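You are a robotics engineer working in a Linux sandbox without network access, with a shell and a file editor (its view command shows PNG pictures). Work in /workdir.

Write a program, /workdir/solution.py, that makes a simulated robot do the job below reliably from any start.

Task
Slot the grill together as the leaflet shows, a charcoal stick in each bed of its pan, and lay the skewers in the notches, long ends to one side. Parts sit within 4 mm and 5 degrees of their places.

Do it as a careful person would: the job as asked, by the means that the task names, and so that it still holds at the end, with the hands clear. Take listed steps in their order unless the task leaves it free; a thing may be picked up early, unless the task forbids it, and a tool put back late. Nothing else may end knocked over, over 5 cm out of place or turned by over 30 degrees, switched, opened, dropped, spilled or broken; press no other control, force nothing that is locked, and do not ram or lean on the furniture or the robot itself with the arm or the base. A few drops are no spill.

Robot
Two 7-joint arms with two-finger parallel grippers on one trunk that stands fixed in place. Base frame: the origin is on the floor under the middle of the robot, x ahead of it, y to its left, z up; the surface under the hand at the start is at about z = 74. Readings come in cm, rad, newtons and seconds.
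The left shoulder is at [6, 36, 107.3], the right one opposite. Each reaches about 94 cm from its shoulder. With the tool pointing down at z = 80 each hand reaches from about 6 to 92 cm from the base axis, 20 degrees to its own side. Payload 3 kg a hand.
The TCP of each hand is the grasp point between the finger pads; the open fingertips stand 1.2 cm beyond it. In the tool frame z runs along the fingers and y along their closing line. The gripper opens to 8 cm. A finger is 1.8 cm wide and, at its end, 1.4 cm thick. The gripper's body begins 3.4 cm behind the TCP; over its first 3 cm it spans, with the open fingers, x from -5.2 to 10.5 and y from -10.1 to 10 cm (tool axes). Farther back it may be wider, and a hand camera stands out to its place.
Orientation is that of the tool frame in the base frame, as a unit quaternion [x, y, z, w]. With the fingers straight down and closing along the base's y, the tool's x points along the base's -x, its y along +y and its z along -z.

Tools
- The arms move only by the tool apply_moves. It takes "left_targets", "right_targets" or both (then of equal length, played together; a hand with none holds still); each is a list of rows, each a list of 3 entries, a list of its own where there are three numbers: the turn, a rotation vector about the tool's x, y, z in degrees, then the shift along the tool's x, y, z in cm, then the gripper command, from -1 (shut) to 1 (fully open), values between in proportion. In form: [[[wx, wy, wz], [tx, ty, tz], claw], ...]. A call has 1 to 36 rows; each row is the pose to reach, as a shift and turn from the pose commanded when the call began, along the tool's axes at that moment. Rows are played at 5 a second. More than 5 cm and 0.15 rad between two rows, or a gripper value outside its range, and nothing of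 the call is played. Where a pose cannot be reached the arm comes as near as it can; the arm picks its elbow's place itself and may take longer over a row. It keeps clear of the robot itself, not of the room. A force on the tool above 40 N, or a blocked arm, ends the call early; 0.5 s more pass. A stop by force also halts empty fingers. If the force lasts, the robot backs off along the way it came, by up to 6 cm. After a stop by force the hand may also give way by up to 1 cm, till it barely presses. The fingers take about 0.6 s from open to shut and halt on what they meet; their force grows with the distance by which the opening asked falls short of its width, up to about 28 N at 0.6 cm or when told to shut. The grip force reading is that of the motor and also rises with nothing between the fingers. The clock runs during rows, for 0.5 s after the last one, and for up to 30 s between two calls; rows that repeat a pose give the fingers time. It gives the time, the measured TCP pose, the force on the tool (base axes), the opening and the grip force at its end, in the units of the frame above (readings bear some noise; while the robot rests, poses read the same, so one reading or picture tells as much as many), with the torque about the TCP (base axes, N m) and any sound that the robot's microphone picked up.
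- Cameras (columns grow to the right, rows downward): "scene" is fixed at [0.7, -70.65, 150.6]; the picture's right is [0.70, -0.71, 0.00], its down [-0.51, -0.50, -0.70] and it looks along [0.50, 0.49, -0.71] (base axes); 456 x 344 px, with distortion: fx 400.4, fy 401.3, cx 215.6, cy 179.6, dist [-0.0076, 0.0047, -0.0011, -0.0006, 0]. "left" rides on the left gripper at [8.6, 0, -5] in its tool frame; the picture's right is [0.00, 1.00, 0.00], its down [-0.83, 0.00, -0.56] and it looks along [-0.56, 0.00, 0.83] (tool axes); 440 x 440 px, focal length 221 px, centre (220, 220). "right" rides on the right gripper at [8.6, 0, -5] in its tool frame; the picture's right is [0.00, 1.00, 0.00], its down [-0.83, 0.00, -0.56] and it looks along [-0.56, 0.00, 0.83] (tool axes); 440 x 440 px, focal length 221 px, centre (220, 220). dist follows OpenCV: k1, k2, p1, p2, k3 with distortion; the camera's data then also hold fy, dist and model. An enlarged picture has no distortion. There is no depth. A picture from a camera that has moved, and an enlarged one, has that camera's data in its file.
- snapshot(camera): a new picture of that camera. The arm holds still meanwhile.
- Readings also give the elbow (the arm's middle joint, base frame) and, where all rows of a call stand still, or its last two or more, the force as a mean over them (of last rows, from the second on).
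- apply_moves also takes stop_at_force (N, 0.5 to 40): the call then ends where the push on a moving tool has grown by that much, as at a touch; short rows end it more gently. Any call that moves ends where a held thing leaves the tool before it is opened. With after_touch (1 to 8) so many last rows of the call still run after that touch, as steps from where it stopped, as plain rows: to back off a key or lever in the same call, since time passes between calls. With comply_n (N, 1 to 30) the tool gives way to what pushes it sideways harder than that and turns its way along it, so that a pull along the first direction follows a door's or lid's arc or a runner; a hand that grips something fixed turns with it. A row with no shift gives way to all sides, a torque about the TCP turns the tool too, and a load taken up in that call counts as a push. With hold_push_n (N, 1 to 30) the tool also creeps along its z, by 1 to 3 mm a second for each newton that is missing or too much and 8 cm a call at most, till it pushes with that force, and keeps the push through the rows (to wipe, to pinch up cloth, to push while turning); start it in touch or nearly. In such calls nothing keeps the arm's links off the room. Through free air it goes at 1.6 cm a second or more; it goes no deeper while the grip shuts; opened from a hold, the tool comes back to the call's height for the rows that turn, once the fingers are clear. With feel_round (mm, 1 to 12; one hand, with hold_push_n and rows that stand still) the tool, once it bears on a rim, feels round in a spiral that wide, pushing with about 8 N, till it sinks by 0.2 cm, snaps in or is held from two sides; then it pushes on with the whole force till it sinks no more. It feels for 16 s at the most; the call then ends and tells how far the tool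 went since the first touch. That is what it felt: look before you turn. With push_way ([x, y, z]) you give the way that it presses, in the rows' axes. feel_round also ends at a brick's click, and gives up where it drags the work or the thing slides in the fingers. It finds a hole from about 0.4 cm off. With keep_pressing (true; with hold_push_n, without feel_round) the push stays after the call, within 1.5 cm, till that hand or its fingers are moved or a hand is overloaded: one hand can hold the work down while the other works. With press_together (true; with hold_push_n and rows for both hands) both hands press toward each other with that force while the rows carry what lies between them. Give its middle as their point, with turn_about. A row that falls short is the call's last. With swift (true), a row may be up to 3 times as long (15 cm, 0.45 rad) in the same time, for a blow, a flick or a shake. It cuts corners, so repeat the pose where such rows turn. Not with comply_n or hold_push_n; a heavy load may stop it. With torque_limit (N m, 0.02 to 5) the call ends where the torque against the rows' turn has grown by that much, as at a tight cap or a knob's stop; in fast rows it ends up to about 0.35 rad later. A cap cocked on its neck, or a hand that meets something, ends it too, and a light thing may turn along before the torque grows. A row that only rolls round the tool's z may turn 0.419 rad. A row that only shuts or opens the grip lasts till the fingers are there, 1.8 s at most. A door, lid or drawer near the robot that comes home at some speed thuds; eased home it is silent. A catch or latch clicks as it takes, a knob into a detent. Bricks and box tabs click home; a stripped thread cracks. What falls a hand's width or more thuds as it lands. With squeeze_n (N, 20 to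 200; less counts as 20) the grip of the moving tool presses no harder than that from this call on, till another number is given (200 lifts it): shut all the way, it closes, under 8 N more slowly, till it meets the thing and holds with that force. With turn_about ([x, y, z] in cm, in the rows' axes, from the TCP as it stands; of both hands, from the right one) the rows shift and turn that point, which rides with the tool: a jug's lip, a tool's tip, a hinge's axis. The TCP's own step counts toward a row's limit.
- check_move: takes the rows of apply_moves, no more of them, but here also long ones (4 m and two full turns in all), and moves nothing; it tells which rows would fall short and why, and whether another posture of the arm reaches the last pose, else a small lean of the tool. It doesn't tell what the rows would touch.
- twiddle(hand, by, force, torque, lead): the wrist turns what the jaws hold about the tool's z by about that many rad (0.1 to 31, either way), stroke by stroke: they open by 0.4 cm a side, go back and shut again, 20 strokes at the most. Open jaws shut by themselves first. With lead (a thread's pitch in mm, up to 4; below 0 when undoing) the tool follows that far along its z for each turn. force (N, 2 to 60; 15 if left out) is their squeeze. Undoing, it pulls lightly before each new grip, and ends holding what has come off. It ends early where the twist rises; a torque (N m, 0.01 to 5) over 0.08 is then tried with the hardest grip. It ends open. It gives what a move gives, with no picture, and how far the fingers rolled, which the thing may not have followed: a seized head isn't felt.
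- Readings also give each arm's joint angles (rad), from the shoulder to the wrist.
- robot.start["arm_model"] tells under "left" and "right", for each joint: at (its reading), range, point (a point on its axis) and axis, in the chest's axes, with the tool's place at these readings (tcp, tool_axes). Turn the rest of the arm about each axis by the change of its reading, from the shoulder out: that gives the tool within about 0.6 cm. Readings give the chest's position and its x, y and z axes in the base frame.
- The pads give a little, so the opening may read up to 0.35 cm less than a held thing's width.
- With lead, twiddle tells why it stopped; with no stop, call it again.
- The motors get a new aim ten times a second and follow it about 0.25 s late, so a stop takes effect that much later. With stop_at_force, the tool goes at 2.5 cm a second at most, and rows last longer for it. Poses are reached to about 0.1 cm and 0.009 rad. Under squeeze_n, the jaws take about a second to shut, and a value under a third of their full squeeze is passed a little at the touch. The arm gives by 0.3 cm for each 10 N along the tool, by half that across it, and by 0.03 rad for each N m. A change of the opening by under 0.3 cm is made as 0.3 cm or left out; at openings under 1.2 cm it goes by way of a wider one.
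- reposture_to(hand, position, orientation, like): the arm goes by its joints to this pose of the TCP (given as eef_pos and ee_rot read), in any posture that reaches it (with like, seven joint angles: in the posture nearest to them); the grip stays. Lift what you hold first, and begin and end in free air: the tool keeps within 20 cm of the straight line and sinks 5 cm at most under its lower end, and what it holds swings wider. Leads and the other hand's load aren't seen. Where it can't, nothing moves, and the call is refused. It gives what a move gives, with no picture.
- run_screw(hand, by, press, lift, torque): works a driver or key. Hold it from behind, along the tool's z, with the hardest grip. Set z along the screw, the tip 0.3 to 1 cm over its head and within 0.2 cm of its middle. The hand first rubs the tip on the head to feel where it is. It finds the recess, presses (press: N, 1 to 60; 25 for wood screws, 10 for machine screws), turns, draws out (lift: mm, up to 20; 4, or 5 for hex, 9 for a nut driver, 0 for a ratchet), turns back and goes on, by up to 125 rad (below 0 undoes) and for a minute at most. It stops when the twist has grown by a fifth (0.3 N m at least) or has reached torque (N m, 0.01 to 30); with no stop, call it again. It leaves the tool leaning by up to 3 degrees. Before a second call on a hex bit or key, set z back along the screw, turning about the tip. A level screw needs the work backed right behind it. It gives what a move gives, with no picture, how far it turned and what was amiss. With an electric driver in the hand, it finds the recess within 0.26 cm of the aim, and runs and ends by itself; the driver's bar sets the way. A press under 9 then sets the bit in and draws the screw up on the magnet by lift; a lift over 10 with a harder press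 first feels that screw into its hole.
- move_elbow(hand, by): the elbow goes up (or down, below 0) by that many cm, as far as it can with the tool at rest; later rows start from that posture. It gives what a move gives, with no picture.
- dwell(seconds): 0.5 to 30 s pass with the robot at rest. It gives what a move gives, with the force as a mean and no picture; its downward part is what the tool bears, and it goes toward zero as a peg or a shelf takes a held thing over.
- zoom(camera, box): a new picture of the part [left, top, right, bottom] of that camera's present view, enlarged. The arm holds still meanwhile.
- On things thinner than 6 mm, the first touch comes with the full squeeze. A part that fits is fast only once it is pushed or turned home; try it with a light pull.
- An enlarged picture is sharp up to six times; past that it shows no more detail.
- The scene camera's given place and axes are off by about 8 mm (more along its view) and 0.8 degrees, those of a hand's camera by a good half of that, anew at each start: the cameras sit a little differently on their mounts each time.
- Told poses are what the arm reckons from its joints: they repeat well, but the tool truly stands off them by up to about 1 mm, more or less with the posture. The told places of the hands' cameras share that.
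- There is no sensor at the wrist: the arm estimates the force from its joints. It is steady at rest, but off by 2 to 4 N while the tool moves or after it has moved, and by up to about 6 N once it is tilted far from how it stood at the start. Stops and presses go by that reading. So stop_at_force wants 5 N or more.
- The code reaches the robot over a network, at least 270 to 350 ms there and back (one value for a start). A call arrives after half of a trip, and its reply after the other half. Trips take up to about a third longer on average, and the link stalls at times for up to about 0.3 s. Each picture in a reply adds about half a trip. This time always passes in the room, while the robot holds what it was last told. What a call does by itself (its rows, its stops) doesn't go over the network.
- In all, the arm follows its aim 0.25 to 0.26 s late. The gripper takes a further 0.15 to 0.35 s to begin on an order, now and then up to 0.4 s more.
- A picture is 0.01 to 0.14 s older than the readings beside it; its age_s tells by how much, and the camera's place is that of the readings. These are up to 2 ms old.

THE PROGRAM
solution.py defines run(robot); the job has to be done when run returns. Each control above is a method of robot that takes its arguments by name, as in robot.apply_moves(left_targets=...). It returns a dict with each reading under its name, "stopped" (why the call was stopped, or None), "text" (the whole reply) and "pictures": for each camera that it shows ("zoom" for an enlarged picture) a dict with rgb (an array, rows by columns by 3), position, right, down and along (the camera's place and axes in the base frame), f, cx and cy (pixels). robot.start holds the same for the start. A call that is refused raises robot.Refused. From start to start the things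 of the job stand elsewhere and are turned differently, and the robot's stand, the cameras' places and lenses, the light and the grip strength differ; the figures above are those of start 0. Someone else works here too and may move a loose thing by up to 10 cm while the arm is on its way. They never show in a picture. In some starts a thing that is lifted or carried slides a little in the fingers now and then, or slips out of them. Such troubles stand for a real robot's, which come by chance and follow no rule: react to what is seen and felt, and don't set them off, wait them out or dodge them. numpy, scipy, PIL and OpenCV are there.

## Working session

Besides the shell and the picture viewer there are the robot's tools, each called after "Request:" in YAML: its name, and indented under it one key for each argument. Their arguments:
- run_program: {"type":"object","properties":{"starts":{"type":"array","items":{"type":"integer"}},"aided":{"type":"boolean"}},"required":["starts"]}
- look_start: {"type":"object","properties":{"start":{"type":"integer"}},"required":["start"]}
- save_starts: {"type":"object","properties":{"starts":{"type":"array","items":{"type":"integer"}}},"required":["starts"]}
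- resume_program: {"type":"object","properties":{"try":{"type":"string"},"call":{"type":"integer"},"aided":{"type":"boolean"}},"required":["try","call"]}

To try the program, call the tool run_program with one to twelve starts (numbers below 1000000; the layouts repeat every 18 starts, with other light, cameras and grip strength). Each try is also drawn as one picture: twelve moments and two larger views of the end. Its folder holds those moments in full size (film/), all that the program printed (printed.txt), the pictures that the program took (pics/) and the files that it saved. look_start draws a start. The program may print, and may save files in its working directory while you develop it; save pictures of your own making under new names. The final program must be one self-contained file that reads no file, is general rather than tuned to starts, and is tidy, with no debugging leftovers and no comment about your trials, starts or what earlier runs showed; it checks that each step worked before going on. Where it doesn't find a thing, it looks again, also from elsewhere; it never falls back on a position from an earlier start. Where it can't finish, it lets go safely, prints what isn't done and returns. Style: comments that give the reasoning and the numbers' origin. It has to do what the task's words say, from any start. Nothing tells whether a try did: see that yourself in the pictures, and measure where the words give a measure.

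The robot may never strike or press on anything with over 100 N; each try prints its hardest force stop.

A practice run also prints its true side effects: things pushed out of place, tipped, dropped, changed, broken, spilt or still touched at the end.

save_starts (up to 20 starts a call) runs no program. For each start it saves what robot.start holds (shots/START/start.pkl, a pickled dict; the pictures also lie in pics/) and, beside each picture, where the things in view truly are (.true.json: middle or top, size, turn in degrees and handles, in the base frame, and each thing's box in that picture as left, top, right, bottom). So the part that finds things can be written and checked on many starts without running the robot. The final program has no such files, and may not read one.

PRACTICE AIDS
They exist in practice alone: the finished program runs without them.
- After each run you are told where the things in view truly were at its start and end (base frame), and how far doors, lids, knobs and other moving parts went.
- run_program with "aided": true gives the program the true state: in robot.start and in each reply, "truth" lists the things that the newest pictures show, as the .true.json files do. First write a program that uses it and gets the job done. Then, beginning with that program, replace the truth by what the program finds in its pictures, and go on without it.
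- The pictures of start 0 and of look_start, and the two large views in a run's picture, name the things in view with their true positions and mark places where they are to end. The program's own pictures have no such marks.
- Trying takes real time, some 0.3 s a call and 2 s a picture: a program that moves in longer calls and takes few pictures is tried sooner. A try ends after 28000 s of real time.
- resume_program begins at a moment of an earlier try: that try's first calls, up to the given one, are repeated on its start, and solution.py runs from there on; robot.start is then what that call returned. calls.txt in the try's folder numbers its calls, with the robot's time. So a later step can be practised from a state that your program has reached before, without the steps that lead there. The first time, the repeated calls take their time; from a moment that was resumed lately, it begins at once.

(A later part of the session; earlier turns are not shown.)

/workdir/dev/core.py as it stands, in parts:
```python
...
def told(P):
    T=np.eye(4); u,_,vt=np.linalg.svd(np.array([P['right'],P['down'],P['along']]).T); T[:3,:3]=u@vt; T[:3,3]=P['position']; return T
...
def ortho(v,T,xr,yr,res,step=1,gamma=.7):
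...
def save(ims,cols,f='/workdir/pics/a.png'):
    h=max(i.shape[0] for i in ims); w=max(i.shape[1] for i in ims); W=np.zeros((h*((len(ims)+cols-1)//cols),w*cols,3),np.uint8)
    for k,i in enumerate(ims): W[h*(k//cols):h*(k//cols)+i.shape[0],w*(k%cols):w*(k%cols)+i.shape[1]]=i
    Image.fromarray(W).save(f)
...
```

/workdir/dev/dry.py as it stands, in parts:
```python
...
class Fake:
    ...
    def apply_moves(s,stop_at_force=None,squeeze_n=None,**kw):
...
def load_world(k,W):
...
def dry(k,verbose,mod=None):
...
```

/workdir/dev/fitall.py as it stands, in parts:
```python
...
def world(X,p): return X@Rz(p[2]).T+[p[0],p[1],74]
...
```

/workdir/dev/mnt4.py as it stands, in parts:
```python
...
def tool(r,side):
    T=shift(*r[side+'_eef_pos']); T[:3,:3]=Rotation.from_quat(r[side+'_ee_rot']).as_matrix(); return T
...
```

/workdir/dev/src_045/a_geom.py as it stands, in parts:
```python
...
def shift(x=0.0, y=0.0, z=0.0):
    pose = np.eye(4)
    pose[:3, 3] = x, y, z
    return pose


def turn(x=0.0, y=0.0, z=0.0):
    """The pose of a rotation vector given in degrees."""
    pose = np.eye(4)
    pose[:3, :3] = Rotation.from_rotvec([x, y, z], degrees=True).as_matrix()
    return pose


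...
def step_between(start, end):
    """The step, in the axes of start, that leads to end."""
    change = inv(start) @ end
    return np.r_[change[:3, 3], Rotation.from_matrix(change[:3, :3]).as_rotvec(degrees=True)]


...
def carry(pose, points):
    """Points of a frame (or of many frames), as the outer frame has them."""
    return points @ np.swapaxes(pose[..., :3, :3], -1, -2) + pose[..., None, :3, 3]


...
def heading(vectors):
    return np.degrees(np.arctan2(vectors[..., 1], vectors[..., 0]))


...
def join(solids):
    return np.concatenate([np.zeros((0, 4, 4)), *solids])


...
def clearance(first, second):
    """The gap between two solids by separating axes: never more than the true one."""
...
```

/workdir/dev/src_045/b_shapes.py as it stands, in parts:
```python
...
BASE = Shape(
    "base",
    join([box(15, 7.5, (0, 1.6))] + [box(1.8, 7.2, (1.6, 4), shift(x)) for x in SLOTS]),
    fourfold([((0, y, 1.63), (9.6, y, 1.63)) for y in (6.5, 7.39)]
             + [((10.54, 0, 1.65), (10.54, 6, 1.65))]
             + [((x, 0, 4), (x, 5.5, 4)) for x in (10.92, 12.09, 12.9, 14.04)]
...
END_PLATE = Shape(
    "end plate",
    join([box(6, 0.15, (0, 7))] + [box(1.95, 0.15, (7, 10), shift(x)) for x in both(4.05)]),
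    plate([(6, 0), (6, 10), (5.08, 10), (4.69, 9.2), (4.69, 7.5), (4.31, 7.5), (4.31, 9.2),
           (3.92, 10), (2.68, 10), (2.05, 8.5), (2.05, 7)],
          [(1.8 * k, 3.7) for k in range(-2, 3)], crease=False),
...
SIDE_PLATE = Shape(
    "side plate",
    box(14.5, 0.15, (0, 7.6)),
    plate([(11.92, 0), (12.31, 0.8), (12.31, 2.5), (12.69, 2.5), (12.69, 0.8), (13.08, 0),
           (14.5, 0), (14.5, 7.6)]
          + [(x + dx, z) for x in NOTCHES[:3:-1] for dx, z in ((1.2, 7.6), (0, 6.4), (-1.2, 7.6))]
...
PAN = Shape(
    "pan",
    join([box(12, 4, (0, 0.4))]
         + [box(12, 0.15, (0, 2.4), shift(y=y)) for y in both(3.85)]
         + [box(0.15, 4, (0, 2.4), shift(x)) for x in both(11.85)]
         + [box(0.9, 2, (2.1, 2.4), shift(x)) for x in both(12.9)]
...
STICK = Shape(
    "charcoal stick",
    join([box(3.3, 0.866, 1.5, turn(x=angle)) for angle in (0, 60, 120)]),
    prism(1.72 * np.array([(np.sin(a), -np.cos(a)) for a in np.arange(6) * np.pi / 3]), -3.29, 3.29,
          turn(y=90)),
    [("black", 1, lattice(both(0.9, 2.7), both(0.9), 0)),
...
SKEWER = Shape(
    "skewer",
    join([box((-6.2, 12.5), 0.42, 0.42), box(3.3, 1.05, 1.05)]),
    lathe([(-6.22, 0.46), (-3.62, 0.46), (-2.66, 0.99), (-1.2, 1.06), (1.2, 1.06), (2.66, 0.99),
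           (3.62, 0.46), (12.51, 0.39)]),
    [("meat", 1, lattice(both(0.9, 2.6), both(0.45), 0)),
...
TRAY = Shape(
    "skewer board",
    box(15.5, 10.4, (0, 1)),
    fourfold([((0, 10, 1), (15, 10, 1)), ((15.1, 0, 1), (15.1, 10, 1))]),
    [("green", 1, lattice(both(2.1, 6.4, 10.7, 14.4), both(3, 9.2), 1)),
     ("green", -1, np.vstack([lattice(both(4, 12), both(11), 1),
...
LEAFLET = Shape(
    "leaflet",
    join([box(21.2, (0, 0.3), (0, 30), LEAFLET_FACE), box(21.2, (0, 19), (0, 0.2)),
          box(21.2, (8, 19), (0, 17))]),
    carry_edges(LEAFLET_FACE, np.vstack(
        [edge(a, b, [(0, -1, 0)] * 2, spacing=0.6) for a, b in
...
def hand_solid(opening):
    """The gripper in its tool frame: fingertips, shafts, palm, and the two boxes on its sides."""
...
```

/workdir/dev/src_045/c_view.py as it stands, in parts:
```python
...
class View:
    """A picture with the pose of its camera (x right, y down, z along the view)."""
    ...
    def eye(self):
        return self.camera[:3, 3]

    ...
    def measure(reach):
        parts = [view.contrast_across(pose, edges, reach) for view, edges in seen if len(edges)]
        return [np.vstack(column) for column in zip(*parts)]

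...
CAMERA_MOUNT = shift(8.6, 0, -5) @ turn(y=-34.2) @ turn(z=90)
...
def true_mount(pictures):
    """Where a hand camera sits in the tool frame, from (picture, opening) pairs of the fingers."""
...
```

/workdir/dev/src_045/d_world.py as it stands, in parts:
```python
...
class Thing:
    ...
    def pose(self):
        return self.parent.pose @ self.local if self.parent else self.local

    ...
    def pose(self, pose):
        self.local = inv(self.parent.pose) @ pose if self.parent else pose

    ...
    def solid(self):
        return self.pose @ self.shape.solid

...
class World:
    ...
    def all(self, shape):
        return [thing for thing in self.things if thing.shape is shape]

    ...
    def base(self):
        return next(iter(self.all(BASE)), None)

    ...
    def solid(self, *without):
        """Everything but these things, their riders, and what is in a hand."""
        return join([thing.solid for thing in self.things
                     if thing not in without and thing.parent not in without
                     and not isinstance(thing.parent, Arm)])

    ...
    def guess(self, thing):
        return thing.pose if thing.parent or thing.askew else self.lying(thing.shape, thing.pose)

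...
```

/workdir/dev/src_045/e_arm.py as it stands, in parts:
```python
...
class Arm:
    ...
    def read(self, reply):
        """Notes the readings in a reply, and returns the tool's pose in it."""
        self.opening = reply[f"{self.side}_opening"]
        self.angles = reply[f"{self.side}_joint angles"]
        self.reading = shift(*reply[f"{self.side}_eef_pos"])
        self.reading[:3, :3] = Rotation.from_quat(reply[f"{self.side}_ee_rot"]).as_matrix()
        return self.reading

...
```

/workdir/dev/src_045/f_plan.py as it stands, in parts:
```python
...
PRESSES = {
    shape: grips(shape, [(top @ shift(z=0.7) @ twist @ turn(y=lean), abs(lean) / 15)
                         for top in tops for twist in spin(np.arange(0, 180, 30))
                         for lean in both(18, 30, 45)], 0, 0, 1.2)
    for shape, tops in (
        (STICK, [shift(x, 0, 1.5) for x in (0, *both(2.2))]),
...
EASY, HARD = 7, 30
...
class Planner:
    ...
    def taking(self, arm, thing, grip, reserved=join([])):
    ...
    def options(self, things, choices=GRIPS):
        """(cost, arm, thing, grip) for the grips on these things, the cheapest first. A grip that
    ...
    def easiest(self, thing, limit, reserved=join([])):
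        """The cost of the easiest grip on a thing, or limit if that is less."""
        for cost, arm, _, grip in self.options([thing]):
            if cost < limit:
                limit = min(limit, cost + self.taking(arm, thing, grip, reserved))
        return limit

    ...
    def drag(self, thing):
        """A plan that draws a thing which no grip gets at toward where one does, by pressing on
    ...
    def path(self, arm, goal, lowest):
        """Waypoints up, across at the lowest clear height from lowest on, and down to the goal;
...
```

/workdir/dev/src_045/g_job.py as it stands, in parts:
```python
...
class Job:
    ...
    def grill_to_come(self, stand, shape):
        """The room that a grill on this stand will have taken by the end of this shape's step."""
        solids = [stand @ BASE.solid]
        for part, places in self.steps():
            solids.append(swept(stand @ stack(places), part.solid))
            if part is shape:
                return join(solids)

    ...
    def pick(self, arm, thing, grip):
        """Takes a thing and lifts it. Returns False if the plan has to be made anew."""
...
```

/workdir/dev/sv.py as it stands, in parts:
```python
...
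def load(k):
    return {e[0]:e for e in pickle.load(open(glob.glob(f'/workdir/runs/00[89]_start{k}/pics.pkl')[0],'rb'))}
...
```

```bash
cd /workdir; cat src/b_shapes.py; python - <<'E'
from PIL import Image
d='/workdir/runs/045_start123/pics/'
fs=['015_left','038_left','042_left','058_left']
W=Image.new('RGB',(440*4,440))
for i,f in enumerate(fs): W.paste(Image.open(d+f+'.png').convert('RGB'),(440*i,0))
W.save('/workdir/dev/v.png')
E
```

```text
# ---------------------------------------------------------------- shapes

class Shape:
    """What a kind of thing is like, in its own frame (x along its length, z up).

    solid serves for collisions and for what it hides, edges for fitting, and patches for finding
    it: (colour, weight, points), the colour being expected there or, under a weight below zero,
    not expected. The first patch has the colour by which the thing is looked for. A round thing
    has a core, inside its surface, for what it hides of itself. standing has the patches of a
    thing that looks different in its slot.
    """

    def __init__(self, name, solid, edges=np.zeros((0, 13)), patches=(), core=None, standing=None):
        self.name, self.solid, self.edges, self.patches = name, solid, edges, patches
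        self.core = solid if core is None else core
        self.standing = standing or patches
        self.corners = carry(solid, CUBE).reshape(-1, 3)
        # In each of the six directions, the step that moves the farthest corner by 1 cm.
        levers = norm(np.cross(self.corners[:, None], np.eye(3)), axis=2).max(0)
        self.unit_step = np.r_[1, 1, 1, np.degrees(1 / levers)]


def both(*values):
    return [side * value for value in values for side in (1, -1)]


def plate(half, vents, crease):
    """The edges of an upright plate, from the right half of its outline (bottom to top) and the
    middles of its 8 mm vent holes."""
    hole = 0.42 * np.array([(np.sin(a), np.cos(a)) for a in (np.arange(8) + 0.5) * np.pi / 4])
    outlines = [np.array(half + [(-x, z) for x, z in half[::-1]])] + [hole + vent for vent in vents]
    return np.vstack([prism(outline, -0.15, 0.15, turn(x=90), crease) for outline in outlines])


def fourfold(lines):
    """Level edges seen from above, each with its mirror images in x and y."""
    return np.vstack([edge(*(np.array(line) * [x, y, 1])) for line in lines
                      for x in (1, -1) for y in (1, -1)])


def lathe(profile, sides=16):
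    """The edges of a body turned about x, from its profile of (x, radius)."""
    def round_x(x, radius, k):
        angle = 2 * np.pi * k / sides
        return np.array([x, radius * np.cos(angle), radius * np.sin(angle)])

    slopes = [(r0 - r1, x1 - x0) for (x0, r0), (x1, r1) in itertools.pairwise(profile)]
    normals = unit(np.array([(-1, 0), *slopes, (1, 0)]))
    edges = []
    for k, (n, point) in itertools.product(range(sides), enumerate(profile)):
        edges.append(edge(round_x(*point, k), round_x(*point, k + 1),
                          [round_x(*normal, k + 0.5) for normal in normals[n:n + 2]], False))
        if n:
            edges.append(edge(round_x(*profile[n - 1], k), round_x(*point, k),
                              [round_x(*normals[n], k + half) for half in both(0.5)], False))
    return np.vstack(edges)


SLOTS = both(12.5)
SLITS = both(4.5)
BEDS = both(2.8, 8.4)
NOTCHES = 3.4 * np.arange(-3, 4)

BASE = Shape(
    "base",
    join([box(15, 7.5, (0, 1.6))] + [box(1.8, 7.2, (1.6, 4), shift(x)) for x in SLOTS]),
    fourfold([((0, y, 1.63), (9.6, y, 1.63)) for y in (6.5, 7.39)]
             + [((10.54, 0, 1.65), (10.54, 6, 1.65))]
             + [((x, 0, 4), (x, 5.5, 4)) for x in (10.92, 12.09, 12.9, 14.04)]
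             + [((11.2, y, 4), (13.8, y, 4)) for y in (6.32, 7.04)]
             + [((x, 5.87, 4), (x + 0.7, 5.87, 4)) for x in (11.1, 13.1)]),
    [("brown", 1, lattice(both(11.5, 13.5), np.arange(-6, 7, 2), 4)),
     ("grey", 1, lattice(np.arange(-8, 9, 4), (-5.5, 0, 5.5), 1.6))])

END_PLATE = Shape(
    "end plate",
    join([box(6, 0.15, (0, 7))] + [box(1.95, 0.15, (7, 10), shift(x)) for x in both(4.05)]),
    plate([(6, 0), (6, 10), (5.08, 10), (4.69, 9.2), (4.69, 7.5), (4.31, 7.5), (4.31, 9.2),
           (3.92, 10), (2.68, 10), (2.05, 8.5), (2.05, 7)],
          [(1.8 * k, 3.7) for k in range(-2, 3)], crease=False),
    [("black", 1, np.vstack([lattice(both(1.8, 5.3), 0, (2.5, 4.8, 6.3)),
                             lattice(both(3.3), 0, (7.5, 9))])),
     ("black", -0.5, np.vstack([lattice(both(7.2), 0, (3, 6, 9)), lattice(both(3.5), 0, 11.5)]))])

SIDE_PLATE = Shape(
    "side plate",
    box(14.5, 0.15, (0, 7.6)),
    plate([(11.92, 0), (12.31, 0.8), (12.31, 2.5), (12.69, 2.5), (12.69, 0.8), (13.08, 0),
           (14.5, 0), (14.5, 7.6)]
          + [(x + dx, z) for x in NOTCHES[:3:-1] for dx, z in ((1.2, 7.6), (0, 6.4), (-1.2, 7.6))]
          + [(1.2, 7.6), (0.01, 6.4)],
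          [(1.7 * k, 3) for k in range(-6, 7)], crease=True),
    [("grey", 1, lattice(both(1.7, 5.1, 8.5, 11.6, 13.8), 0, (0.7, 4.5, 6.9))),
     ("grey", -0.4, np.vstack([lattice(both(3, 9), 0, (-1, 8.6)), lattice(both(15.5), 0, (2, 6))])),
     ("grey", -0.3, lattice(NOTCHES, 0, 7.3))],
    # Upright, its faces mirror the table, and only its top edge is grey.
    standing=[("grey", weight, lattice(both(1.7, 5.1, 8.5, 12, 13, 14), y, 7.6))
              for weight, y in ((1, 0), (-0.5, both(0.8)))])

PAN = Shape(
    "pan",
    join([box(12, 4, (0, 0.4))]
         + [box(12, 0.15, (0, 2.4), shift(y=y)) for y in both(3.85)]
         + [box(0.15, 4, (0, 2.4), shift(x)) for x in both(11.85)]
         + [box(0.9, 2, (2.1, 2.4), shift(x)) for x in both(12.9)]
         + [box(1.1, 3.6, (0.4, 1.1), shift(x)) for x in (0, *both(5.6, 10.9))]),
    fourfold([((x, 0, 1.11), (x, 3.4, 1.11)) for x in (1.11, 4.49, 6.7, 10.09)]
             + [((a, 3.62, 1.11), (b, 3.62, 1.11)) for a, b in ((0, 1), (4.6, 6.6), (10.2, 11.2))]
             + [((0, y, 2.39), (11.4, y, 2.39)) for y in (3.84, 3.99)]
             + [((11.8, 0, 2.39), (11.8, 3.4, 2.39)), ((12, 2.2, 2.39), (12, 3.4, 2.39)),
                ((13.79, 0, 2.41), (13.79, 2, 2.41)), ((12.2, 2, 2.41), (13.8, 2, 2.41))]),
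    [("grey", 1, np.vstack([lattice(both(0.3, 5.6, 10.8), (-3, 0, 3), 1.2),
                            lattice(both(13), both(1.2), 2.4)])),
     ("grey", -0.7, np.vstack([lattice(both(3, 9), both(5.6), 1.2),
                               lattice(both(15), both(1), 2.4)]))])

# A charcoal stick is a hexagonal prism that lies on a flat; its frame is at its middle.
STICK = Shape(
    "charcoal stick",
    join([box(3.3, 0.866, 1.5, turn(x=angle)) for angle in (0, 60, 120)]),
    prism(1.72 * np.array([(np.sin(a), -np.cos(a)) for a in np.arange(6) * np.pi / 3]), -3.29, 3.29,
          turn(y=90)),
    [("black", 1, lattice(both(0.9, 2.7), both(0.9), 0)),
     ("black", -0.7, np.vstack([lattice(both(0.9, 2.7), both(3), 0),
                                lattice(both(4.8), both(0.8), 0)]))])

# A skewer's frame is at the middle of the meat, with x toward the long end.
SKEWER = Shape(
    "skewer",
    join([box((-6.2, 12.5), 0.42, 0.42), box(3.3, 1.05, 1.05)]),
    lathe([(-6.22, 0.46), (-3.62, 0.46), (-2.66, 0.99), (-1.2, 1.06), (1.2, 1.06), (2.66, 0.99),
           (3.62, 0.46), (12.51, 0.39)]),
    [("meat", 1, lattice(both(0.9, 2.6), both(0.45), 0)),
     ("stalk", 1, lattice([-5.6, -4.4, *np.linspace(4.4, 11.9, 6)], 0, 0)),
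     ("meat", -0.3, lattice(both(1.3), both(1.8), 0))],
    core=box(3, 0.68, 0.68))

HOLDER = Shape("plate holder", join([box(7, 8.2, (0, 0.8)), box(5.1, 8.2, (0, 2.5))]))
# The plates stand 4 cm apart on the holder's floor, the end plates side by side.
HOLDER_PLACES = [(shape, shift(0, y, 0.8)) for shape, y in
                 ((END_PLATE, -6), (END_PLATE, -2), (SIDE_PLATE, 2), (SIDE_PLATE, 6))]

TRAY = Shape(
    "skewer board",
    box(15.5, 10.4, (0, 1)),
    fourfold([((0, 10, 1), (15, 10, 1)), ((15.1, 0, 1), (15.1, 10, 1))]),
    [("green", 1, lattice(both(2.1, 6.4, 10.7, 14.4), both(3, 9.2), 1)),
     ("green", -1, np.vstack([lattice(both(4, 12), both(11), 1),
                              lattice(both(16.2), both(3, 8), 1)]))])

# The leaflet is an A3 tent card that leans back by 25 degrees; its frame is at its front foot.
LEAFLET_FACE = turn(x=-25)
LEAFLET = Shape(
    "leaflet",
    join([box(21.2, (0, 0.3), (0, 30), LEAFLET_FACE), box(21.2, (0, 19), (0, 0.2)),
          box(21.2, (8, 19), (0, 17))]),
    carry_edges(LEAFLET_FACE, np.vstack(
        [edge(a, b, [(0, -1, 0)] * 2, spacing=0.6) for a, b in
         (((-21, 0, 0.1), (21, 0, 0.1)), ((21, 0, 0), (21, 0, 29)), ((-21, 0, 0), (-21, 0, 29)))])),
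    [("white", 1, carry(LEAFLET_FACE, np.vstack([lattice(np.linspace(-20, 20, 9), 0, 1.2),
                                                 lattice(both(20.2, 10.3), 0, (6, 11))]))),
     ("wood", 0.7, lattice(np.linspace(-20, 20, 9), -1.2, 0)),
     ("wood", 0.7, lattice(both(22.5, 25), (1, 3, 5), 0))])


def hand_solid(opening):
    """The gripper in its tool frame: fingertips, shafts, palm, and the two boxes on its sides."""
    half = opening / 2
    fingers = [box(1.1, np.sort(side * (half + np.array(y))), z) for side in (1, -1)
               for y, z in (((0, 1.32), (-0.65, 1.2)), ((0.6, 1.9), (-1.45, -0.65)),
                            ((1.1, 2.4), (-3.4, -1.45)))]
    return join(fingers + [box(1.8, 10.1, (-4.4, -3.35)), box(2.7, 10.2, (-10, -4.4)),
                           box((-5.3, 0), 4.5, (-10, -4.6)), box((0, 10.6), 2.5, (-9.5, -4.2))])
```

View /workdir/dev/v.png

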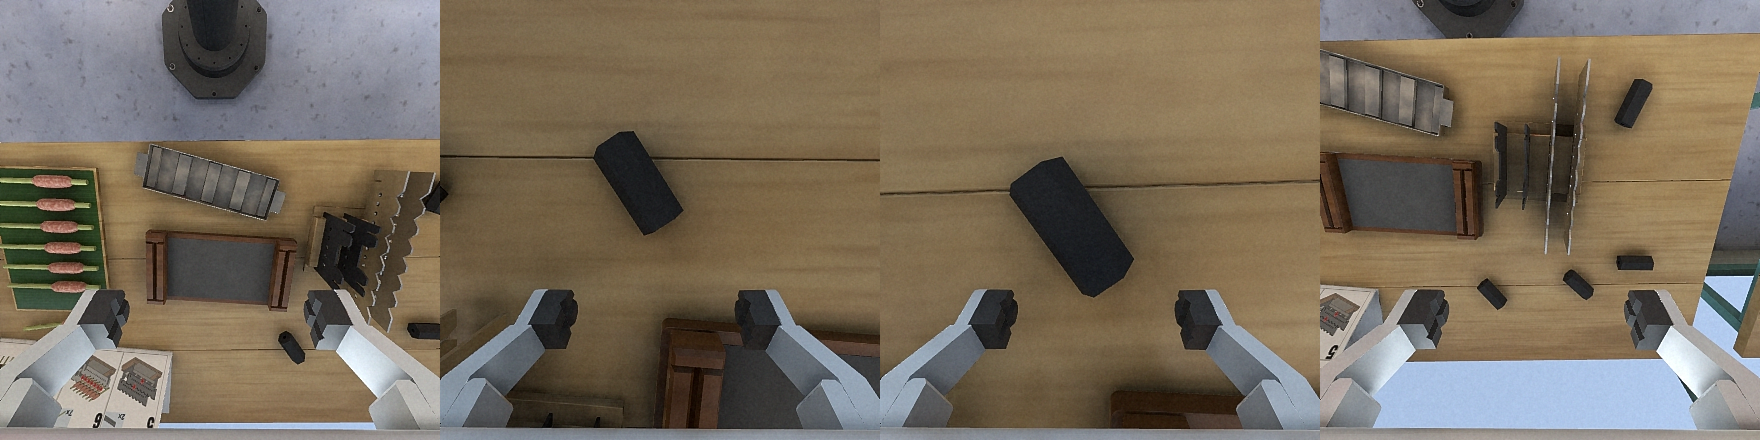

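```bash
cd /workdir; cat > solution.py <<'E'
def run(robot):
    print("opening", robot.start["left_opening"], robot.start["left_eef_pos"], robot.start["left_contact_force"])
    g = robot.start["left_opening"]
    robot.snapshot(camera="left")
    r = robot.apply_moves(left_targets=[[[0,0,0],[0,0,0],-1]]*2, squeeze_n=20)
    print("shut", r["left_opening"], r["left_eef_pos"], r["left_contact_force"], r["stopped"])
    robot.snapshot(camera="left")
    r = robot.apply_moves(left_targets=[[[0,0,0],[0,0,0],g/4-1]]*2)
    print("open", r["left_opening"])
    robot.snapshot(camera="left")
E
cat > dev/t1.py <<'E'
exec(open('/workdir/dev/dry.py').read().split("if __name__")[0])
R=Fake(15); J=Job(R); load_world(15,J.world); P=J.planner
for t in J.world.all(STICK): print(t.pose[:3,3],heading(t.pose[:3,0]),P.easiest(t,HARD))
t=max(J.world.all(STICK),key=lambda t:t.pose[0,3])
def show(t):
    n=0
    for c,a,_,g in P.options([t]):
        if c<HARD and n<8:
            x=P.taking(a,t,g)
            if np.isfinite(x):
                n+=1; s=g.pick@inv(g.hold); print('  %.1f %.1f'%(c,x),a.side,'at',g.hold[:3,3],'axis',g.hold[:3,2],'dev',step_between(np.eye(4),s)[3:],'gap',g.gap,'w',g.width)
    t0=time.time(); d=P.drag(t); print('drag',d and (d.cost,(d.target-t.pose)[:3,3],d.grip.pick[:3,3],d.grip.pick[:3,2]),time.time()-t0)
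for xy,h in (((92.6,18.0),33),((95.7,17.1),35)):
    t.pose=shift(*xy,75.5)@turn(z=h); print(xy); show(t)
    print([ '%.1f'%o[0] for o in P.options([t],PRESSES)[:5]])
E
python dev/t1.py
```

```text
[92.41 18.16 75.48] -146.98547001972503 10.160230624415084
[88.08 47.82 75.5 ] 88.50004482335433 4.389004295516371
[58.11 43.9  75.49] -24.663339425503324 2.0
[93.35 36.24 75.5 ] -136.66683084428536 13.892184167822219
(92.6, 18.0)
drag None 8.413235902786255
['2.0', '2.0', '2.0', '3.2', '3.3']
(95.7, 17.1)
drag None 0.7951562404632568
['4.5', 'inf', 'inf', 'inf', 'inf']
```

Request:
resume_program:
  try: "045_start123"
  call: 35

```text
start 123: the program ran to its end; ended at 101 s after 5 calls; force stops 0; side effects: none; picture: runs/046_start123/film.png
truly, at the start (base frame, cm): grill base middle [73.3, 1.8, 76.0], turned -94.0 degrees; grill end plate middle [67.6, 25.9, 79.8], turned -94.0 degrees; notched side plate middle [68.1, 33.9, 78.6], turned -4.0 degrees; grill end plate middle [67.3, 21.9, 79.8], turned -94.0 degrees; notched side plate middle [67.9, 29.9, 78.6], turned -4.0 degrees; charcoal pan middle [55.6, 0.4, 75.2], turned -106.0 degrees; charcoal stick middle [58.2, 43.8, 75.5], turned 65.0 degrees; charcoal stick middle [92.6, 18.0, 75.5], turned 123.0 degrees; charcoal stick middle [93.5, 36.2, 75.5], turned 133.0 degrees; charcoal stick middle [88.3, 47.8, 75.5], turned -2.0 degrees; pork skewer middle [54.9, -31.5, 76.1], turned -2.0 degrees; pork skewer middle [59.2, -31.7, 76.1], turned -2.0 degrees; pork skewer middle [63.5, -31.8, 76.1], turned -2.0 degrees; pork skewer middle [67.8, -32.0, 76.1], turned -2.0 degrees; pork skewer middle [72.1, -32.1, 76.1], turned -2.0 degrees; pork skewer middle [76.4, -32.3, 76.1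], turned -2.0 degrees
truly, at the end (base frame, cm): grill base middle [73.3, 1.8, 76.0], turned -94.0 degrees; grill end plate middle [67.6, 25.9, 79.8], turned -94.0 degrees; notched side plate middle [68.1, 33.9, 78.6], turned -4.0 degrees; grill end plate middle [67.3, 21.9, 79.8], turned -94.0 degrees; notched side plate middle [67.9, 29.9, 78.6], turned -4.0 degrees; charcoal pan middle [55.6, 0.4, 75.2], turned -106.0 degrees; charcoal stick middle [58.2, 43.8, 75.5], turned 65.0 degrees; charcoal stick middle [94.1, 16.1, 75.5], turned 95.0 degrees; charcoal stick middle [93.5, 36.2, 75.5], turned 133.0 degrees; charcoal stick middle [88.3, 47.8, 75.5], turned -2.0 degrees; pork skewer middle [54.9, -31.5, 76.1], turned -2.0 degrees; pork skewer middle [59.2, -31.7, 76.1], turned -2.0 degrees; pork skewer middle [63.5, -31.8, 76.1], turned -2.0 degrees; pork skewer middle [67.8, -32.0, 76.1], turned -2.0 degrees; pork skewer middle [72.1, -32.1, 76.1], turned -2.0 degrees; pork skewer middle [76.4, -32.3, 76.1], turned -2.0 degrees
opening 7.18 [90.34, 16.96, 76.08] [-0.6, -0.6, 0.4]
shut 3.02 [90.41, 16.94, 76.04] [-0.5, -0.1, 0.7] None
open 7.15
```

```bash
cd /workdir; cp dev/final_045.py solution.py; python - <<'E'
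from PIL import Image
import glob
fs=sorted(glob.glob('/workdir/runs/046_start123/pics/*left.png'))[-3:]
print(fs)
W=Image.new('RGB',(440*3,440))
for i,f in enumerate(fs): W.paste(Image.open(f).convert('RGB'),(440*i,0))
W.save('/workdir/dev/v.png')
E
```

```text
['/workdir/runs/046_start123/pics/046_left.png', '/workdir/runs/046_start123/pics/049_left.png', '/workdir/runs/046_start123/pics/052_left.png']
```

View /workdir/dev/v.png

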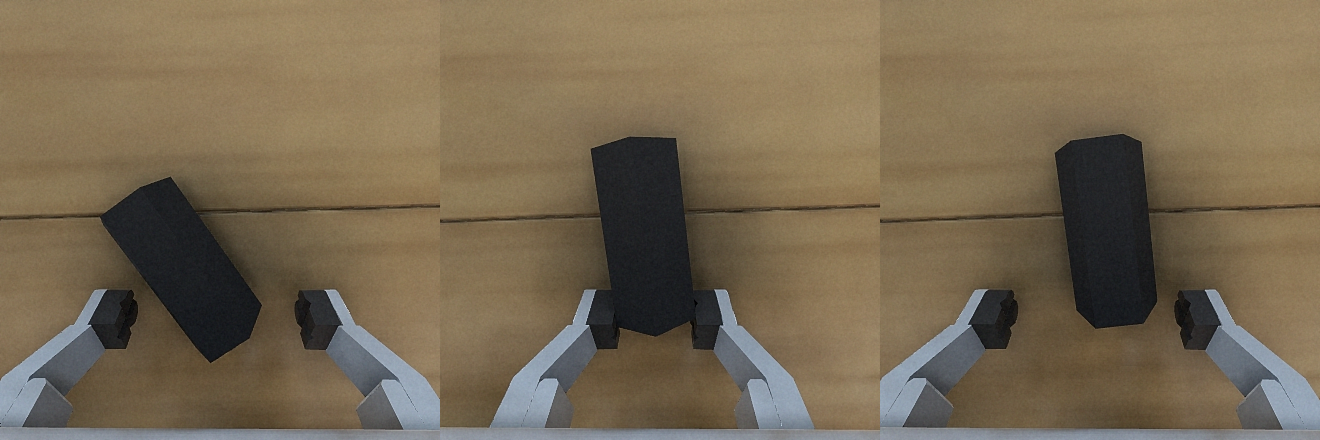

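```bash
cd /workdir; sed -i 's/t=max(J.world.all(STICK),key=lambda t:t.pose\[0,3\])/t=J.world.all(STICK)[0]/' dev/t1.py; python dev/t1.py; (python dev/dry.py q 0 1 2 3 4 5 6 7 8 > dev/d1.txt 2>&1 &  python dev/dry.py q 9 10 11 12 13 14 15 16 17 > dev/d2.txt 2>&1; wait); cat dev/d1.txt dev/d2.txt | cut -c1-170
```

```text
[92.41 18.16 75.48] -146.98547001972503 10.160230624415084
[88.08 47.82 75.5 ] 88.50004482335433 4.389004295516371
[58.11 43.9  75.49] -24.663339425503324 2.0
[93.35 36.24 75.5 ] -136.66683084428536 13.892184167822219
(92.6, 18.0)
  13.4 1.4 left at [-2.49  0.    0.55] axis [ 0.47 -0.   -0.88] dev [ -0.  -0. -35.] gap 7.125 w 3.3
drag (np.float64(2.9193759993439197), array([-4.49, -0.24,  0.  ]), array([-2.72,  0.3 ,  3.24]), array([ 0.43, -0.25, -0.87])) 1.3467888832092285
['2.0', '2.0', '2.0', '3.2', '3.3']
(95.7, 17.1)
drag None 1.487196683883667
['4.5', 'inf', 'inf', 'inf', 'inf']
   Rk>6 [ 56.58 -33.29] 180 -> [ 60. -36.] 180 at [6.3 0.  0.7] axis [ 0.  0. -1.] 3.9s
   Rk>4 [ 60. -36.] 180 -> [36.  3.] -150 at [6.3 0.  0.5] axis [ 0.  0. -1.] 3.0s
   Lc>3 [53.51 23.91] 162 -> [60. 27.] 180 at [ 0.  -0.8  0.4] axis [ 0.  0. -1.] 6.8s
   Rc>7 [32.   13.21] -79 -> [ 39. -12.] -120 at [-0.   -0.14  0.38] axis [ 0.    0.34 -0.94] 1.9s
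The grill is built and laid.
0 Rk>6 Rk>4 Re0 Re0 Lp0 Lc0 Lc1 Lc>3 Lc6 Rc>7 Lc0 Rs0 Rs0 Rk0 Rk0 Rk1 Rk0 Rk0 Rk1 Rk1 calls 322 rows 3162 28s
   Lc>12 [86.26  5.58] -137 -> [69. 39.] 30 at [ 0.31 -0.14  0.52] axis [-0.49  0.23 -0.84] 0.5s
The grill is built and laid.
1 Lc>12 Re0 Re0 Lp0 Lc0 Lc0 Lc0 Lc2 Ls0 Ls0 Rk1 Rk1 Rk0 Rk1 Rk0 Rk0 Rk1 calls 281 rows 2864 9s
The grill is built and laid.
2 Re0 Re0 Lp0 Lc1 Lc3 Lc3 Lc5 Rs0 Ls0 Rk0 Rk1 Rk1 Rk1 Rk1 Rk1 Rk0 calls 267 rows 2687 8s
   Lc>8 [70.76 27.04] 79 -> [78.  6.] 60 at [-1.34 -0.05  0.57] axis [ 0.38  0.08 -0.92] 3.0s
   Lk>10 [ 42.2  -31.76] 80 -> [45.  9.] 120 at [6.3  0.19 0.67] axis [ 0.   -0.28 -0.96] 8.7s
The grill is built and laid.
3 Lc>8 Le0 Le0 Lp0 Lc0 Rc0 Lc0 Lc0 Ls0 Ls0 Rk1 Rk1 Rk0 Rk1 Rk1 Rk3 Lk>10 Rk0 calls 296 rows 3070 23s
   Lk>2 [ 46.89 -23.49] -7 -> [72. 12.] 0 at [6.3 0.  0.5] axis [ 0.  0. -1.] 1.2s
The grill is built and laid.
4 Lk>2 Re0 Re0 Lp0 Rc0 Lc0 Lc1 Lc6 Rs0 Ls0 Lk0 Rk0 Rk0 Rk1 Rk2 Rk0 Rk4 calls 277 rows 2752 14s
The grill is built and laid.
5 Re0 Le0 Lp0 Lc1 Lc0 Lc1 Lc6 Ls0 Ls0 Rk1 Rk1 Rk0 Rk1 Rk1 Rk0 Rk6 calls 260 rows 2686 13s
   Lc>6 [83.15  4.53] -47 -> [75. 27.] 90 at [-0.17 -0.04  0.6 ] axis [ 0.27  0.06 -0.96] 3.0s
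   RB>0 [ 75.06 -11.62] -179 -> [ 70.56 -10.12] -119 at [12.5  0.   3.1] axis [ 0.  0. -1.] 0.8s
   Lc>5 [89.1  25.37] -92 -> [84. 24.] -90 at [-0.   -0.14  0.38] axis [ 0.    0.34 -0.94] 1.1s
The grill is built and laid.
6 Lc>6 RB>0 Re0 Le0 Rp0 Lc1 Lc1 Rc1 Lc>5 Lc0 Rs0 Rs0 Rk1 Rk0 Rk1 Rk1 Rk0 Rk0 Rk2 calls 311 rows 3054 16s
The grill is built and laid.
7 Le0 Le0 Lp0 Rc0 Lc0 Lc0 Lc0 Ls0 Ls0 Rk1 Rk0 Rk1 Rk1 Rk1 Rk1 Rk2 calls 261 rows 2671 10s
The grill is built and laid.
8 Re1 Re0 Lp0 Rc0 Lc0 Rc0 Lc0 Rs0 Rs0 Rk0 Rk0 Rk1 Rk1 Rk0 Rk1 Rk5 calls 257 rows 2447 18s
   LB>2 [75.33  4.95] -90 -> [73.83  4.95] -90 at [-12.5   0.    3.1] axis [ 0.  0. -1.] 2.8s
The grill is built and laid.
9 LB>2 Le1 Le0 Rp0 Lc0 Lc2 Lc6 Lc6 Ls0 Ls0 Rk1 Rk1 Rk2 Rk1 Rk2 Rk2 Rk2 calls 270 rows 2725 13s
   Rk>4 [ 80.51 -17.55] 99 -> [ 69. -30.] 0 at [7.5  0.07 0.5 ] axis [ 0.   -0.14 -0.99] 2.5s
The grill is built and laid.
10 Rk>4 Re0 Le0 Lp0 Rc0 Rc0 Lc0 Lc0 Ls0 Ls0 Rk0 Rk0 Rk1 Rk0 Rk1 Rk1 Rk0 calls 280 rows 2770 10s
The grill is built and laid.
11 Re0 Re0 Lp0 Lc0 Lc2 Lc6 Lc6 Ls0 Ls0 Lk1 Rk1 Rk0 Rk1 Rk0 Lk1 Rk2 calls 259 rows 2590 12s
   Lc>4 [36.15 47.59] 154 -> [60. 45.] 180 at [-0.   -0.07  0.39] axis [ 0.    0.17 -0.98] 1.9s
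The grill is built and laid.
12 Re0 Le0 Lp0 Lc0 Lc0 Lc0 Lc>4 Lc6 Ls0 Ls0 Lk1 Lk1 Rk1 Rk1 Rk1 Lk3 Rk5 calls 267 rows 2589 16s
   Rc>6 [71.2   5.22] -79 -> [ 81. -12.] 180 at [ 1.19 -0.    0.61] axis [-0.14  0.   -0.99] 3.0s
   Lc>4 [45.25 25.14] -141 -> [60. 30.] -120 at [ 0.  -0.8  0.4] axis [ 0.  0. -1.] 4.1s
The grill is built and laid.
13 Rc>6 Re0 Re0 Rp0 Rc3 Lc1 Lc0 Lc>4 Lc0 Rs0 Rs0 Rk1 Rk1 Rk1 Rk1 Rk1 Rk1 Rk2 calls 295 rows 2972 16s
   Lc>6 [35.29 12.76] -55 -> [36.  0.] -90 at [2.44 0.   0.57] axis [-0.39  0.   -0.92] 5.9s
   Rk>8 [ 67.16 -31.65] 86 -> [72.  0.] 120 at [-5.1   0.1   0.69] axis [-0.   -0.14 -0.99] 4.4s
The grill is built and laid.
14 Le0 Re0 Lp0 Lc0 Lc0 Rc2 Lc>6 Lc0 Rs0 Ls0 Rk1 Rk1 Rk0 Rk1 Rk1 Rk2 Rk>8 Rk5 calls 295 rows 3028 48s
   Lc>12 [92.41 18.16] -147 -> [72. 45.] 60 at [ 2.53 -0.07  0.52] axis [-0.53  0.11 -0.84] 0.3s
   Lc>5 [88.08 47.82] 89 -> [84. 45.] 90 at [0.   0.87 0.39] axis [-0.   -0.17 -0.98] 1.3s
   Lc>13 [93.35 36.24] -137 -> [84. 45.] 180 at [ 1.36 -0.12  0.55] axis [-0.43  0.2  -0.88] 1.4s
   Rk>12 [ 86.11 -29.25] -83 -> [ 54. -12.] 150 at [ 6.3  -0.28  0.77] axis [ 0.    0.34 -0.94] 1.2s
The grill is built and laid.
15 Lc>12 Le1 Le0 Lp0 Lc0 Lc5 Lc>5 Lc0 Lc>13 Lc0 Ls1 Ls0 Rk1 Rk1 Rk1 Rk1 Rk1 Rk0 Rk>12 Lk0 calls 327 rows 3263 17s
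   Lc>5 [85.87  3.41] 176 -> [78. 18.] -90 at [0.29 0.   0.55] axis [-0.47  0.   -0.88] 0.4s
The grill is built and laid.
16 Lc>5 Re0 Re0 Rp0 Lc1 Lc2 Lc2 Lc3 Rs0 Ls0 Rk1 Rk1 Rk1 Rk1 Rk1 Rk0 Rk3 calls 277 rows 2821 9s
   Lc>8 [72.4  15.66] 27 -> [45.  9.] 90 at [-0.   -0.14  0.38] axis [ 0.    0.34 -0.94] 7.8s
   Lc>4 [84.47 16.79] -34 -> [ 48. -27.] 0 at [-0.09  0.    0.61] axis [ 0.14  0.   -0.99] 1.9s
   LB>0 [74.13 -0.27] 6 -> [66.63  2.73] 6 at [-12.5   0.    3.1] axis [ 0.  0. -1.] 0.7s
The grill is built and laid.
17 Lc>8 Lc>4 LB>0 Le1 Le0 Lp0 Lc0 Lc0 Rc2 Lc3 Ls0 Ls0 Rk2 Rk3 Rk3 Rk3 Rk3 Rk5 Rk5 calls 291 rows 2576 22s
```

```bash
cd /workdir; ls runs/045_start120/pics | grep png | tail -42 | head -24 | tr '\n' ' '; cat > dev/t2.py <<'E'
exec(open('/workdir/dev/dry.py').read().split("if __name__")[0])
R=Fake(12); J=Job(R); load_world(12,J.world); P=J.planner; W=J.world
for t in W.things:
    if t.shape in (SKEWER,TRAY,LEAFLET,BASE): print(t.shape.name,t.pose[:3,3],'%.0f'%heading(t.pose[:3,0]))
def vw(n):
    f=glob.glob(f'/workdir/runs/045_start120/pics/{n}_*.json')[0]; d=json.load(open(f)); d['rgb']=np.array(Image.open(f[:-4]+'png').convert('RGB'))
    return View(d,told(d)),d
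ims=[]
for n in ('029','408','414','417','437'):
    v,d=vw(n); print(n,np.round(d['position'],1),np.round(d['along'],2))
    im=ortho(v,shift(z=75.2),(50,85),(-50,-15),0.08,step=5); ims.append(im)
save(ims,3,'/workdir/dev/v.png')
E
python dev/t2.py
```

```text
485_left.png 490_right.png 492_right.png 494_right.png 496_right.png 498_right.png 500_left.png 502_left.png 505_left.png 507_left.png 509_right.png 511_right.png 513_right.png 515_right.png 517_left.png 519_left.png 521_left.png 523_left.png 525_left.png 528_right.png 530_right.png 532_right.png 534_right.png 536_right.png base [55.66  2.59 73.99] -88
leaflet [ 72.57 -16.85  74.11] -97
skewer board [ 50.39 -26.34  73.96] -3
skewer [ 59.42 -23.84  76.1 ] -93
skewer [ 50.83 -23.36  76.09] -93
skewer [ 55.12 -23.6   76.11] -93
skewer [ 46.54 -23.13  76.08] -93
skewer [ 42.23 -22.84  76.05] -93
skewer [ 30.66 -32.83  75.06] 93
skewer [ 65.77 -31.67  76.1 ] 95
029 [ 64. -28. 117.] [ 0.33  0.   -0.94]
408 [ 62.1 -34.2  89.3] [ 0.18  0.58 -0.8 ]
414 [ 56.4 -43.6  86.8] [ 0.64  0.48 -0.6 ]
417 [ 58.4 -42.4  82. ] [ 0.64  0.49 -0.6 ]
437 [ 64. -28. 117.] [ 0.33  0.   -0.94]
```

View /workdir/dev/v.png

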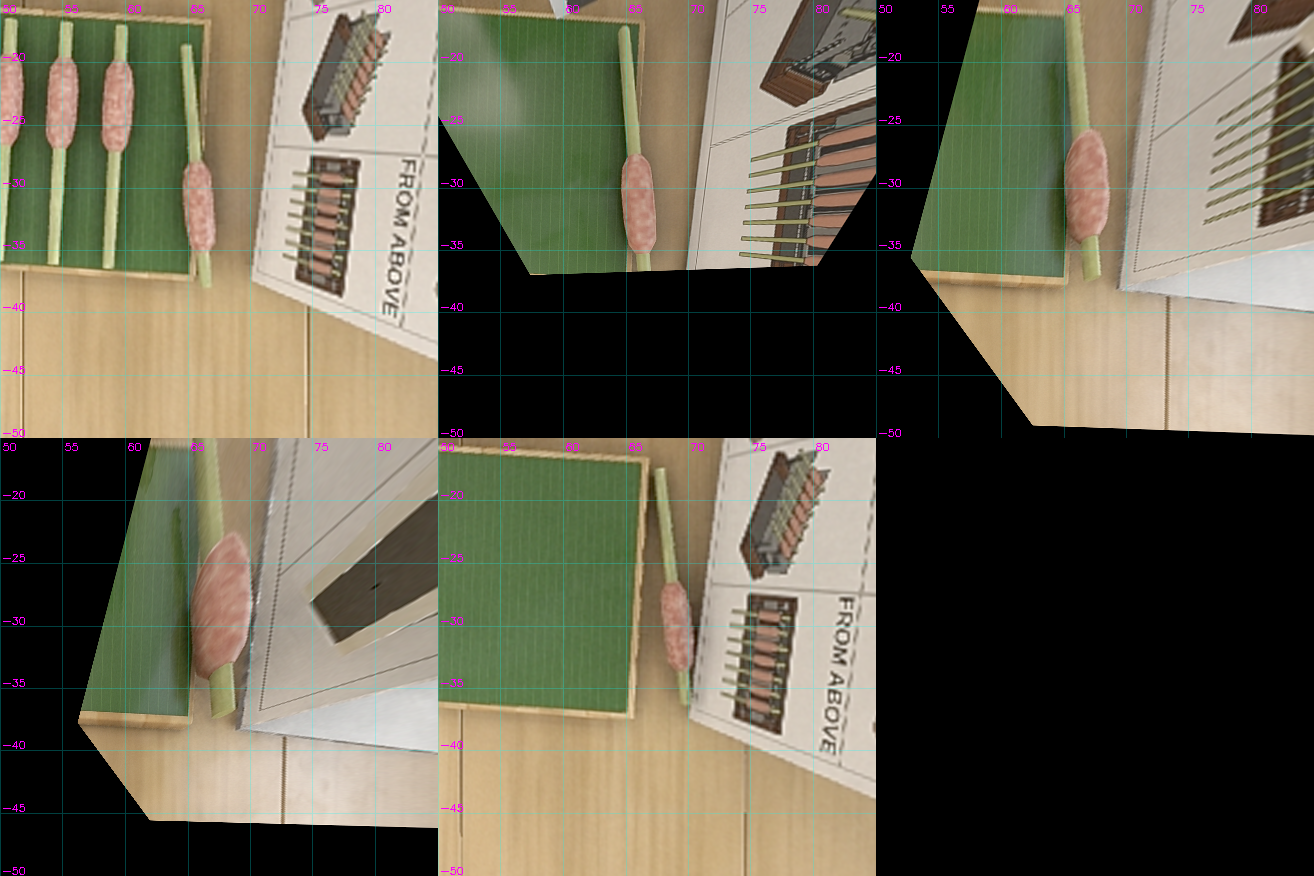

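```bash
cd /workdir; cat > dev/t3.py <<'E'
exec(open('/workdir/dev/dry.py').read().split("if __name__")[0])
def setup(k):
    R=Fake(k); J=Job(R); load_world(k,J.world); return J,J.planner,J.world
def desc(g):
    s=step_between(np.eye(4),g.pick@inv(g.hold))[3:]; z=g.hold[:3,2]
    spot=(g.hold@shift(z=0))[:3,3]
    return 'x%.1f pitch%.0f roll%.0f skew%.0f cam%+d gap%.1f w%.1f'%(spot[0],np.degrees(np.arcsin(z[0]if g.width!=6.5 else z[1])),s[0],s[2],np.sign(g.hold[0,0]),g.gap,g.width)
def show(P,t,res=join([]),N=6):
    n=0;tot=0
    for c,a,_,g in P.options([t]):
        if c<HARD:
            x=P.taking(a,t,g,res)
            if np.isfinite(x):
                tot+=1
                if n<N:
                    n+=1; solid=a.solid(t.pose@g.pick@np.array([shift(z=-b) for b in (0,2,4,6,8)]),g.gap,False)
                    print('    %.1f+%.1f'%(c,x),a.side[0],desc(g),'room %.2f'%clearance(solid,join([P.world.solid(t,*P.world.all(TRAY)),res])))
    print('    total',tot)
if __name__=='__main__':
    J,P,W=setup(12); t=[s for s in W.all(SKEWER) if s.pose[0,3]>65][0]
    print('start'); show(P,t)
    res=J.grill_to_come(W.base.pose,SKEWER)
    print('with grill'); show(P,t,res)
    W.things=[s for s in W.things if s.shape not in (STICK,SKEWER,PAN,END_PLATE,SIDE_PLATE) or s is t]
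    print('end'); show(P,t,res,20)
E
python dev/t3.py
```

```text
start
    3.0+2.5 r x7.6 pitch-8 roll-8 skew-0 cam-1 gap2.6 w0.7 room 0.45
    3.5+2.9 r x7.5 pitch0 roll-8 skew0 cam-1 gap1.7 w0.7 room 0.34
    3.8+1.9 r x9.0 pitch0 roll-8 skew0 cam-1 gap2.6 w0.7 room 0.51
    3.8+3.0 r x6.4 pitch-8 roll-8 skew-0 cam-1 gap1.7 w0.7 room 0.34
    4.5+1.6 r x7.6 pitch-8 roll-8 skew-0 cam-1 gap1.7 w0.7 room 0.56
    4.8+2.2 r x9.1 pitch-8 roll-8 skew-0 cam-1 gap2.6 w0.7 room 0.46
    total 52
with grill
    3.0+2.5 r x7.6 pitch-8 roll-8 skew-0 cam-1 gap2.6 w0.7 room 0.45
    3.5+2.9 r x7.5 pitch0 roll-8 skew0 cam-1 gap1.7 w0.7 room 0.34
    3.8+1.9 r x9.0 pitch0 roll-8 skew0 cam-1 gap2.6 w0.7 room 0.51
    3.8+3.0 r x6.4 pitch-8 roll-8 skew-0 cam-1 gap1.7 w0.7 room 0.34
    4.5+1.6 r x7.6 pitch-8 roll-8 skew-0 cam-1 gap1.7 w0.7 room 0.56
    4.8+2.2 r x9.1 pitch-8 roll-8 skew-0 cam-1 gap2.6 w0.7 room 0.46
    total 27
end
    3.0+2.5 r x7.6 pitch-8 roll-8 skew-0 cam-1 gap2.6 w0.7 room 0.45
    3.5+2.9 r x7.5 pitch0 roll-8 skew0 cam-1 gap1.7 w0.7 room 0.34
    3.8+1.9 r x9.0 pitch0 roll-8 skew0 cam-1 gap2.6 w0.7 room 0.51
    3.8+3.0 r x6.4 pitch-8 roll-8 skew-0 cam-1 gap1.7 w0.7 room 0.34
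    4.5+1.6 r x7.6 pitch-8 roll-8 skew-0 cam-1 gap1.7 w0.7 room 0.56
    4.6+0.0 r x6.3 pitch0 roll-16 skew0 cam-1 gap1.7 w0.7 room 1.40
    4.8+0.9 r x9.1 pitch-8 roll-8 skew-0 cam-1 gap2.6 w0.7 room 0.73
    4.8+3.9 r x8.9 pitch8 roll-8 skew0 cam-1 gap2.6 w0.7 room 0.26
    4.8+3.2 r x6.5 pitch-16 roll-8 skew0 cam-1 gap1.7 w0.7 room 0.31
    5.3+0.9 r x6.4 pitch-8 roll-16 skew-0 cam-1 gap1.7 w0.7 room 1.65
    5.3+0.0 r x7.5 pitch0 roll-16 skew0 cam-1 gap1.7 w0.7 room 1.15
    5.3+1.3 r x9.0 pitch0 roll-8 skew0 cam-1 gap1.7 w0.7 room 0.62
    5.5+1.4 r x6.2 pitch8 roll-16 skew0 cam-1 gap1.7 w0.7 room 1.11
    6.0+0.6 r x7.6 pitch-8 roll-16 skew-0 cam-1 gap1.7 w0.7 room 1.87
    6.3+1.1 r x7.4 pitch8 roll-16 skew0 cam-1 gap1.7 w0.7 room 1.33
    6.3+0.4 r x11.0 pitch0 roll-8 skew0 cam-1 gap2.6 w0.7 room 0.89
    6.3+0.5 r x9.1 pitch-8 roll-8 skew-0 cam-1 gap1.7 w0.7 room 0.84
    6.3+2.8 r x8.9 pitch8 roll-8 skew0 cam-1 gap1.7 w0.7 room 0.36
    6.5+2.9 r x7.5 pitch0 roll-8 skew-0 cam+1 gap1.7 w0.7 room 0.34
    6.9+1.9 r x9.0 pitch0 roll-8 skew-0 cam+1 gap2.6 w0.7 room 0.51
    total 66
```

```bash
cd /workdir; cat > dev/t4.py <<'E'
exec(open('/workdir/dev/t3.py').read().split("if __name__=='__main__':\n    J,P")[0])
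d='/workdir/runs/045_start120/pics/'
def pic(n):
    f=glob.glob(d+f'{n}_*.json')[0]; p=json.load(open(f)); p['rgb']=np.array(Image.open(f[:-4]+'png').convert('RGB')); return p
zs=[os.path.basename(f)[:3] for f in sorted(glob.glob(d+'0[0-3]*_zoom.json'))][:6]
mount,sup=true_mount(list(zip(map(pic,zs[3:6]),(0.0,8.0,8.0)))); print(zs,sup)
J,P,W=setup(12); t=[s for s in W.all(SKEWER) if s.pose[0,3]>65][0]
W.things=[s for s in W.things if s.shape not in (STICK,SKEWER,PAN,END_PLATE,SIDE_PLATE) or s is t]
p=pic('408'); tool=told(p)@inv(CAMERA_MOUNT); v=View(p,tool@mount,tool@hand_solid(1.7)[:7])
print('local',carry(inv(W.all(TRAY)[0].pose),t.pose[None,:3,3]),'guess',W.guess(t)[:3,3])
W.measure(t,[v],t.spread); print(t.pose[:3,3],t.pose[:3,0]); show(P,t,J.grill_to_come(W.base.pose,SKEWER),3)
E
python dev/t4.py; grep -n "floor(" src/*.py
```

```text
['005', '008', '009', '022', '024', '025'] 0.908695652173913
local [[15.65 -4.45  2.14]] guess [ 65.77 -31.67  75.05]
[ 66.04 -31.03  75.08] [-0.11  0.99  0.02]
    total 0
src/d_world.py:143:    def floor(self, places):
src/d_world.py:151:        floor = self.floor(pose[None, :3, 3])[0] if shape in SMALL else TABLE
src/d_world.py:218:        def on_floor(poses):
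src/d_world.py:219:            floor = self.floor(poses[:, :3, 3]) if shape in SMALL else TABLE
src/f_plan.py:161:        on_board = self.world.floor(thing.pose[None, :3, 3]) > TABLE
```

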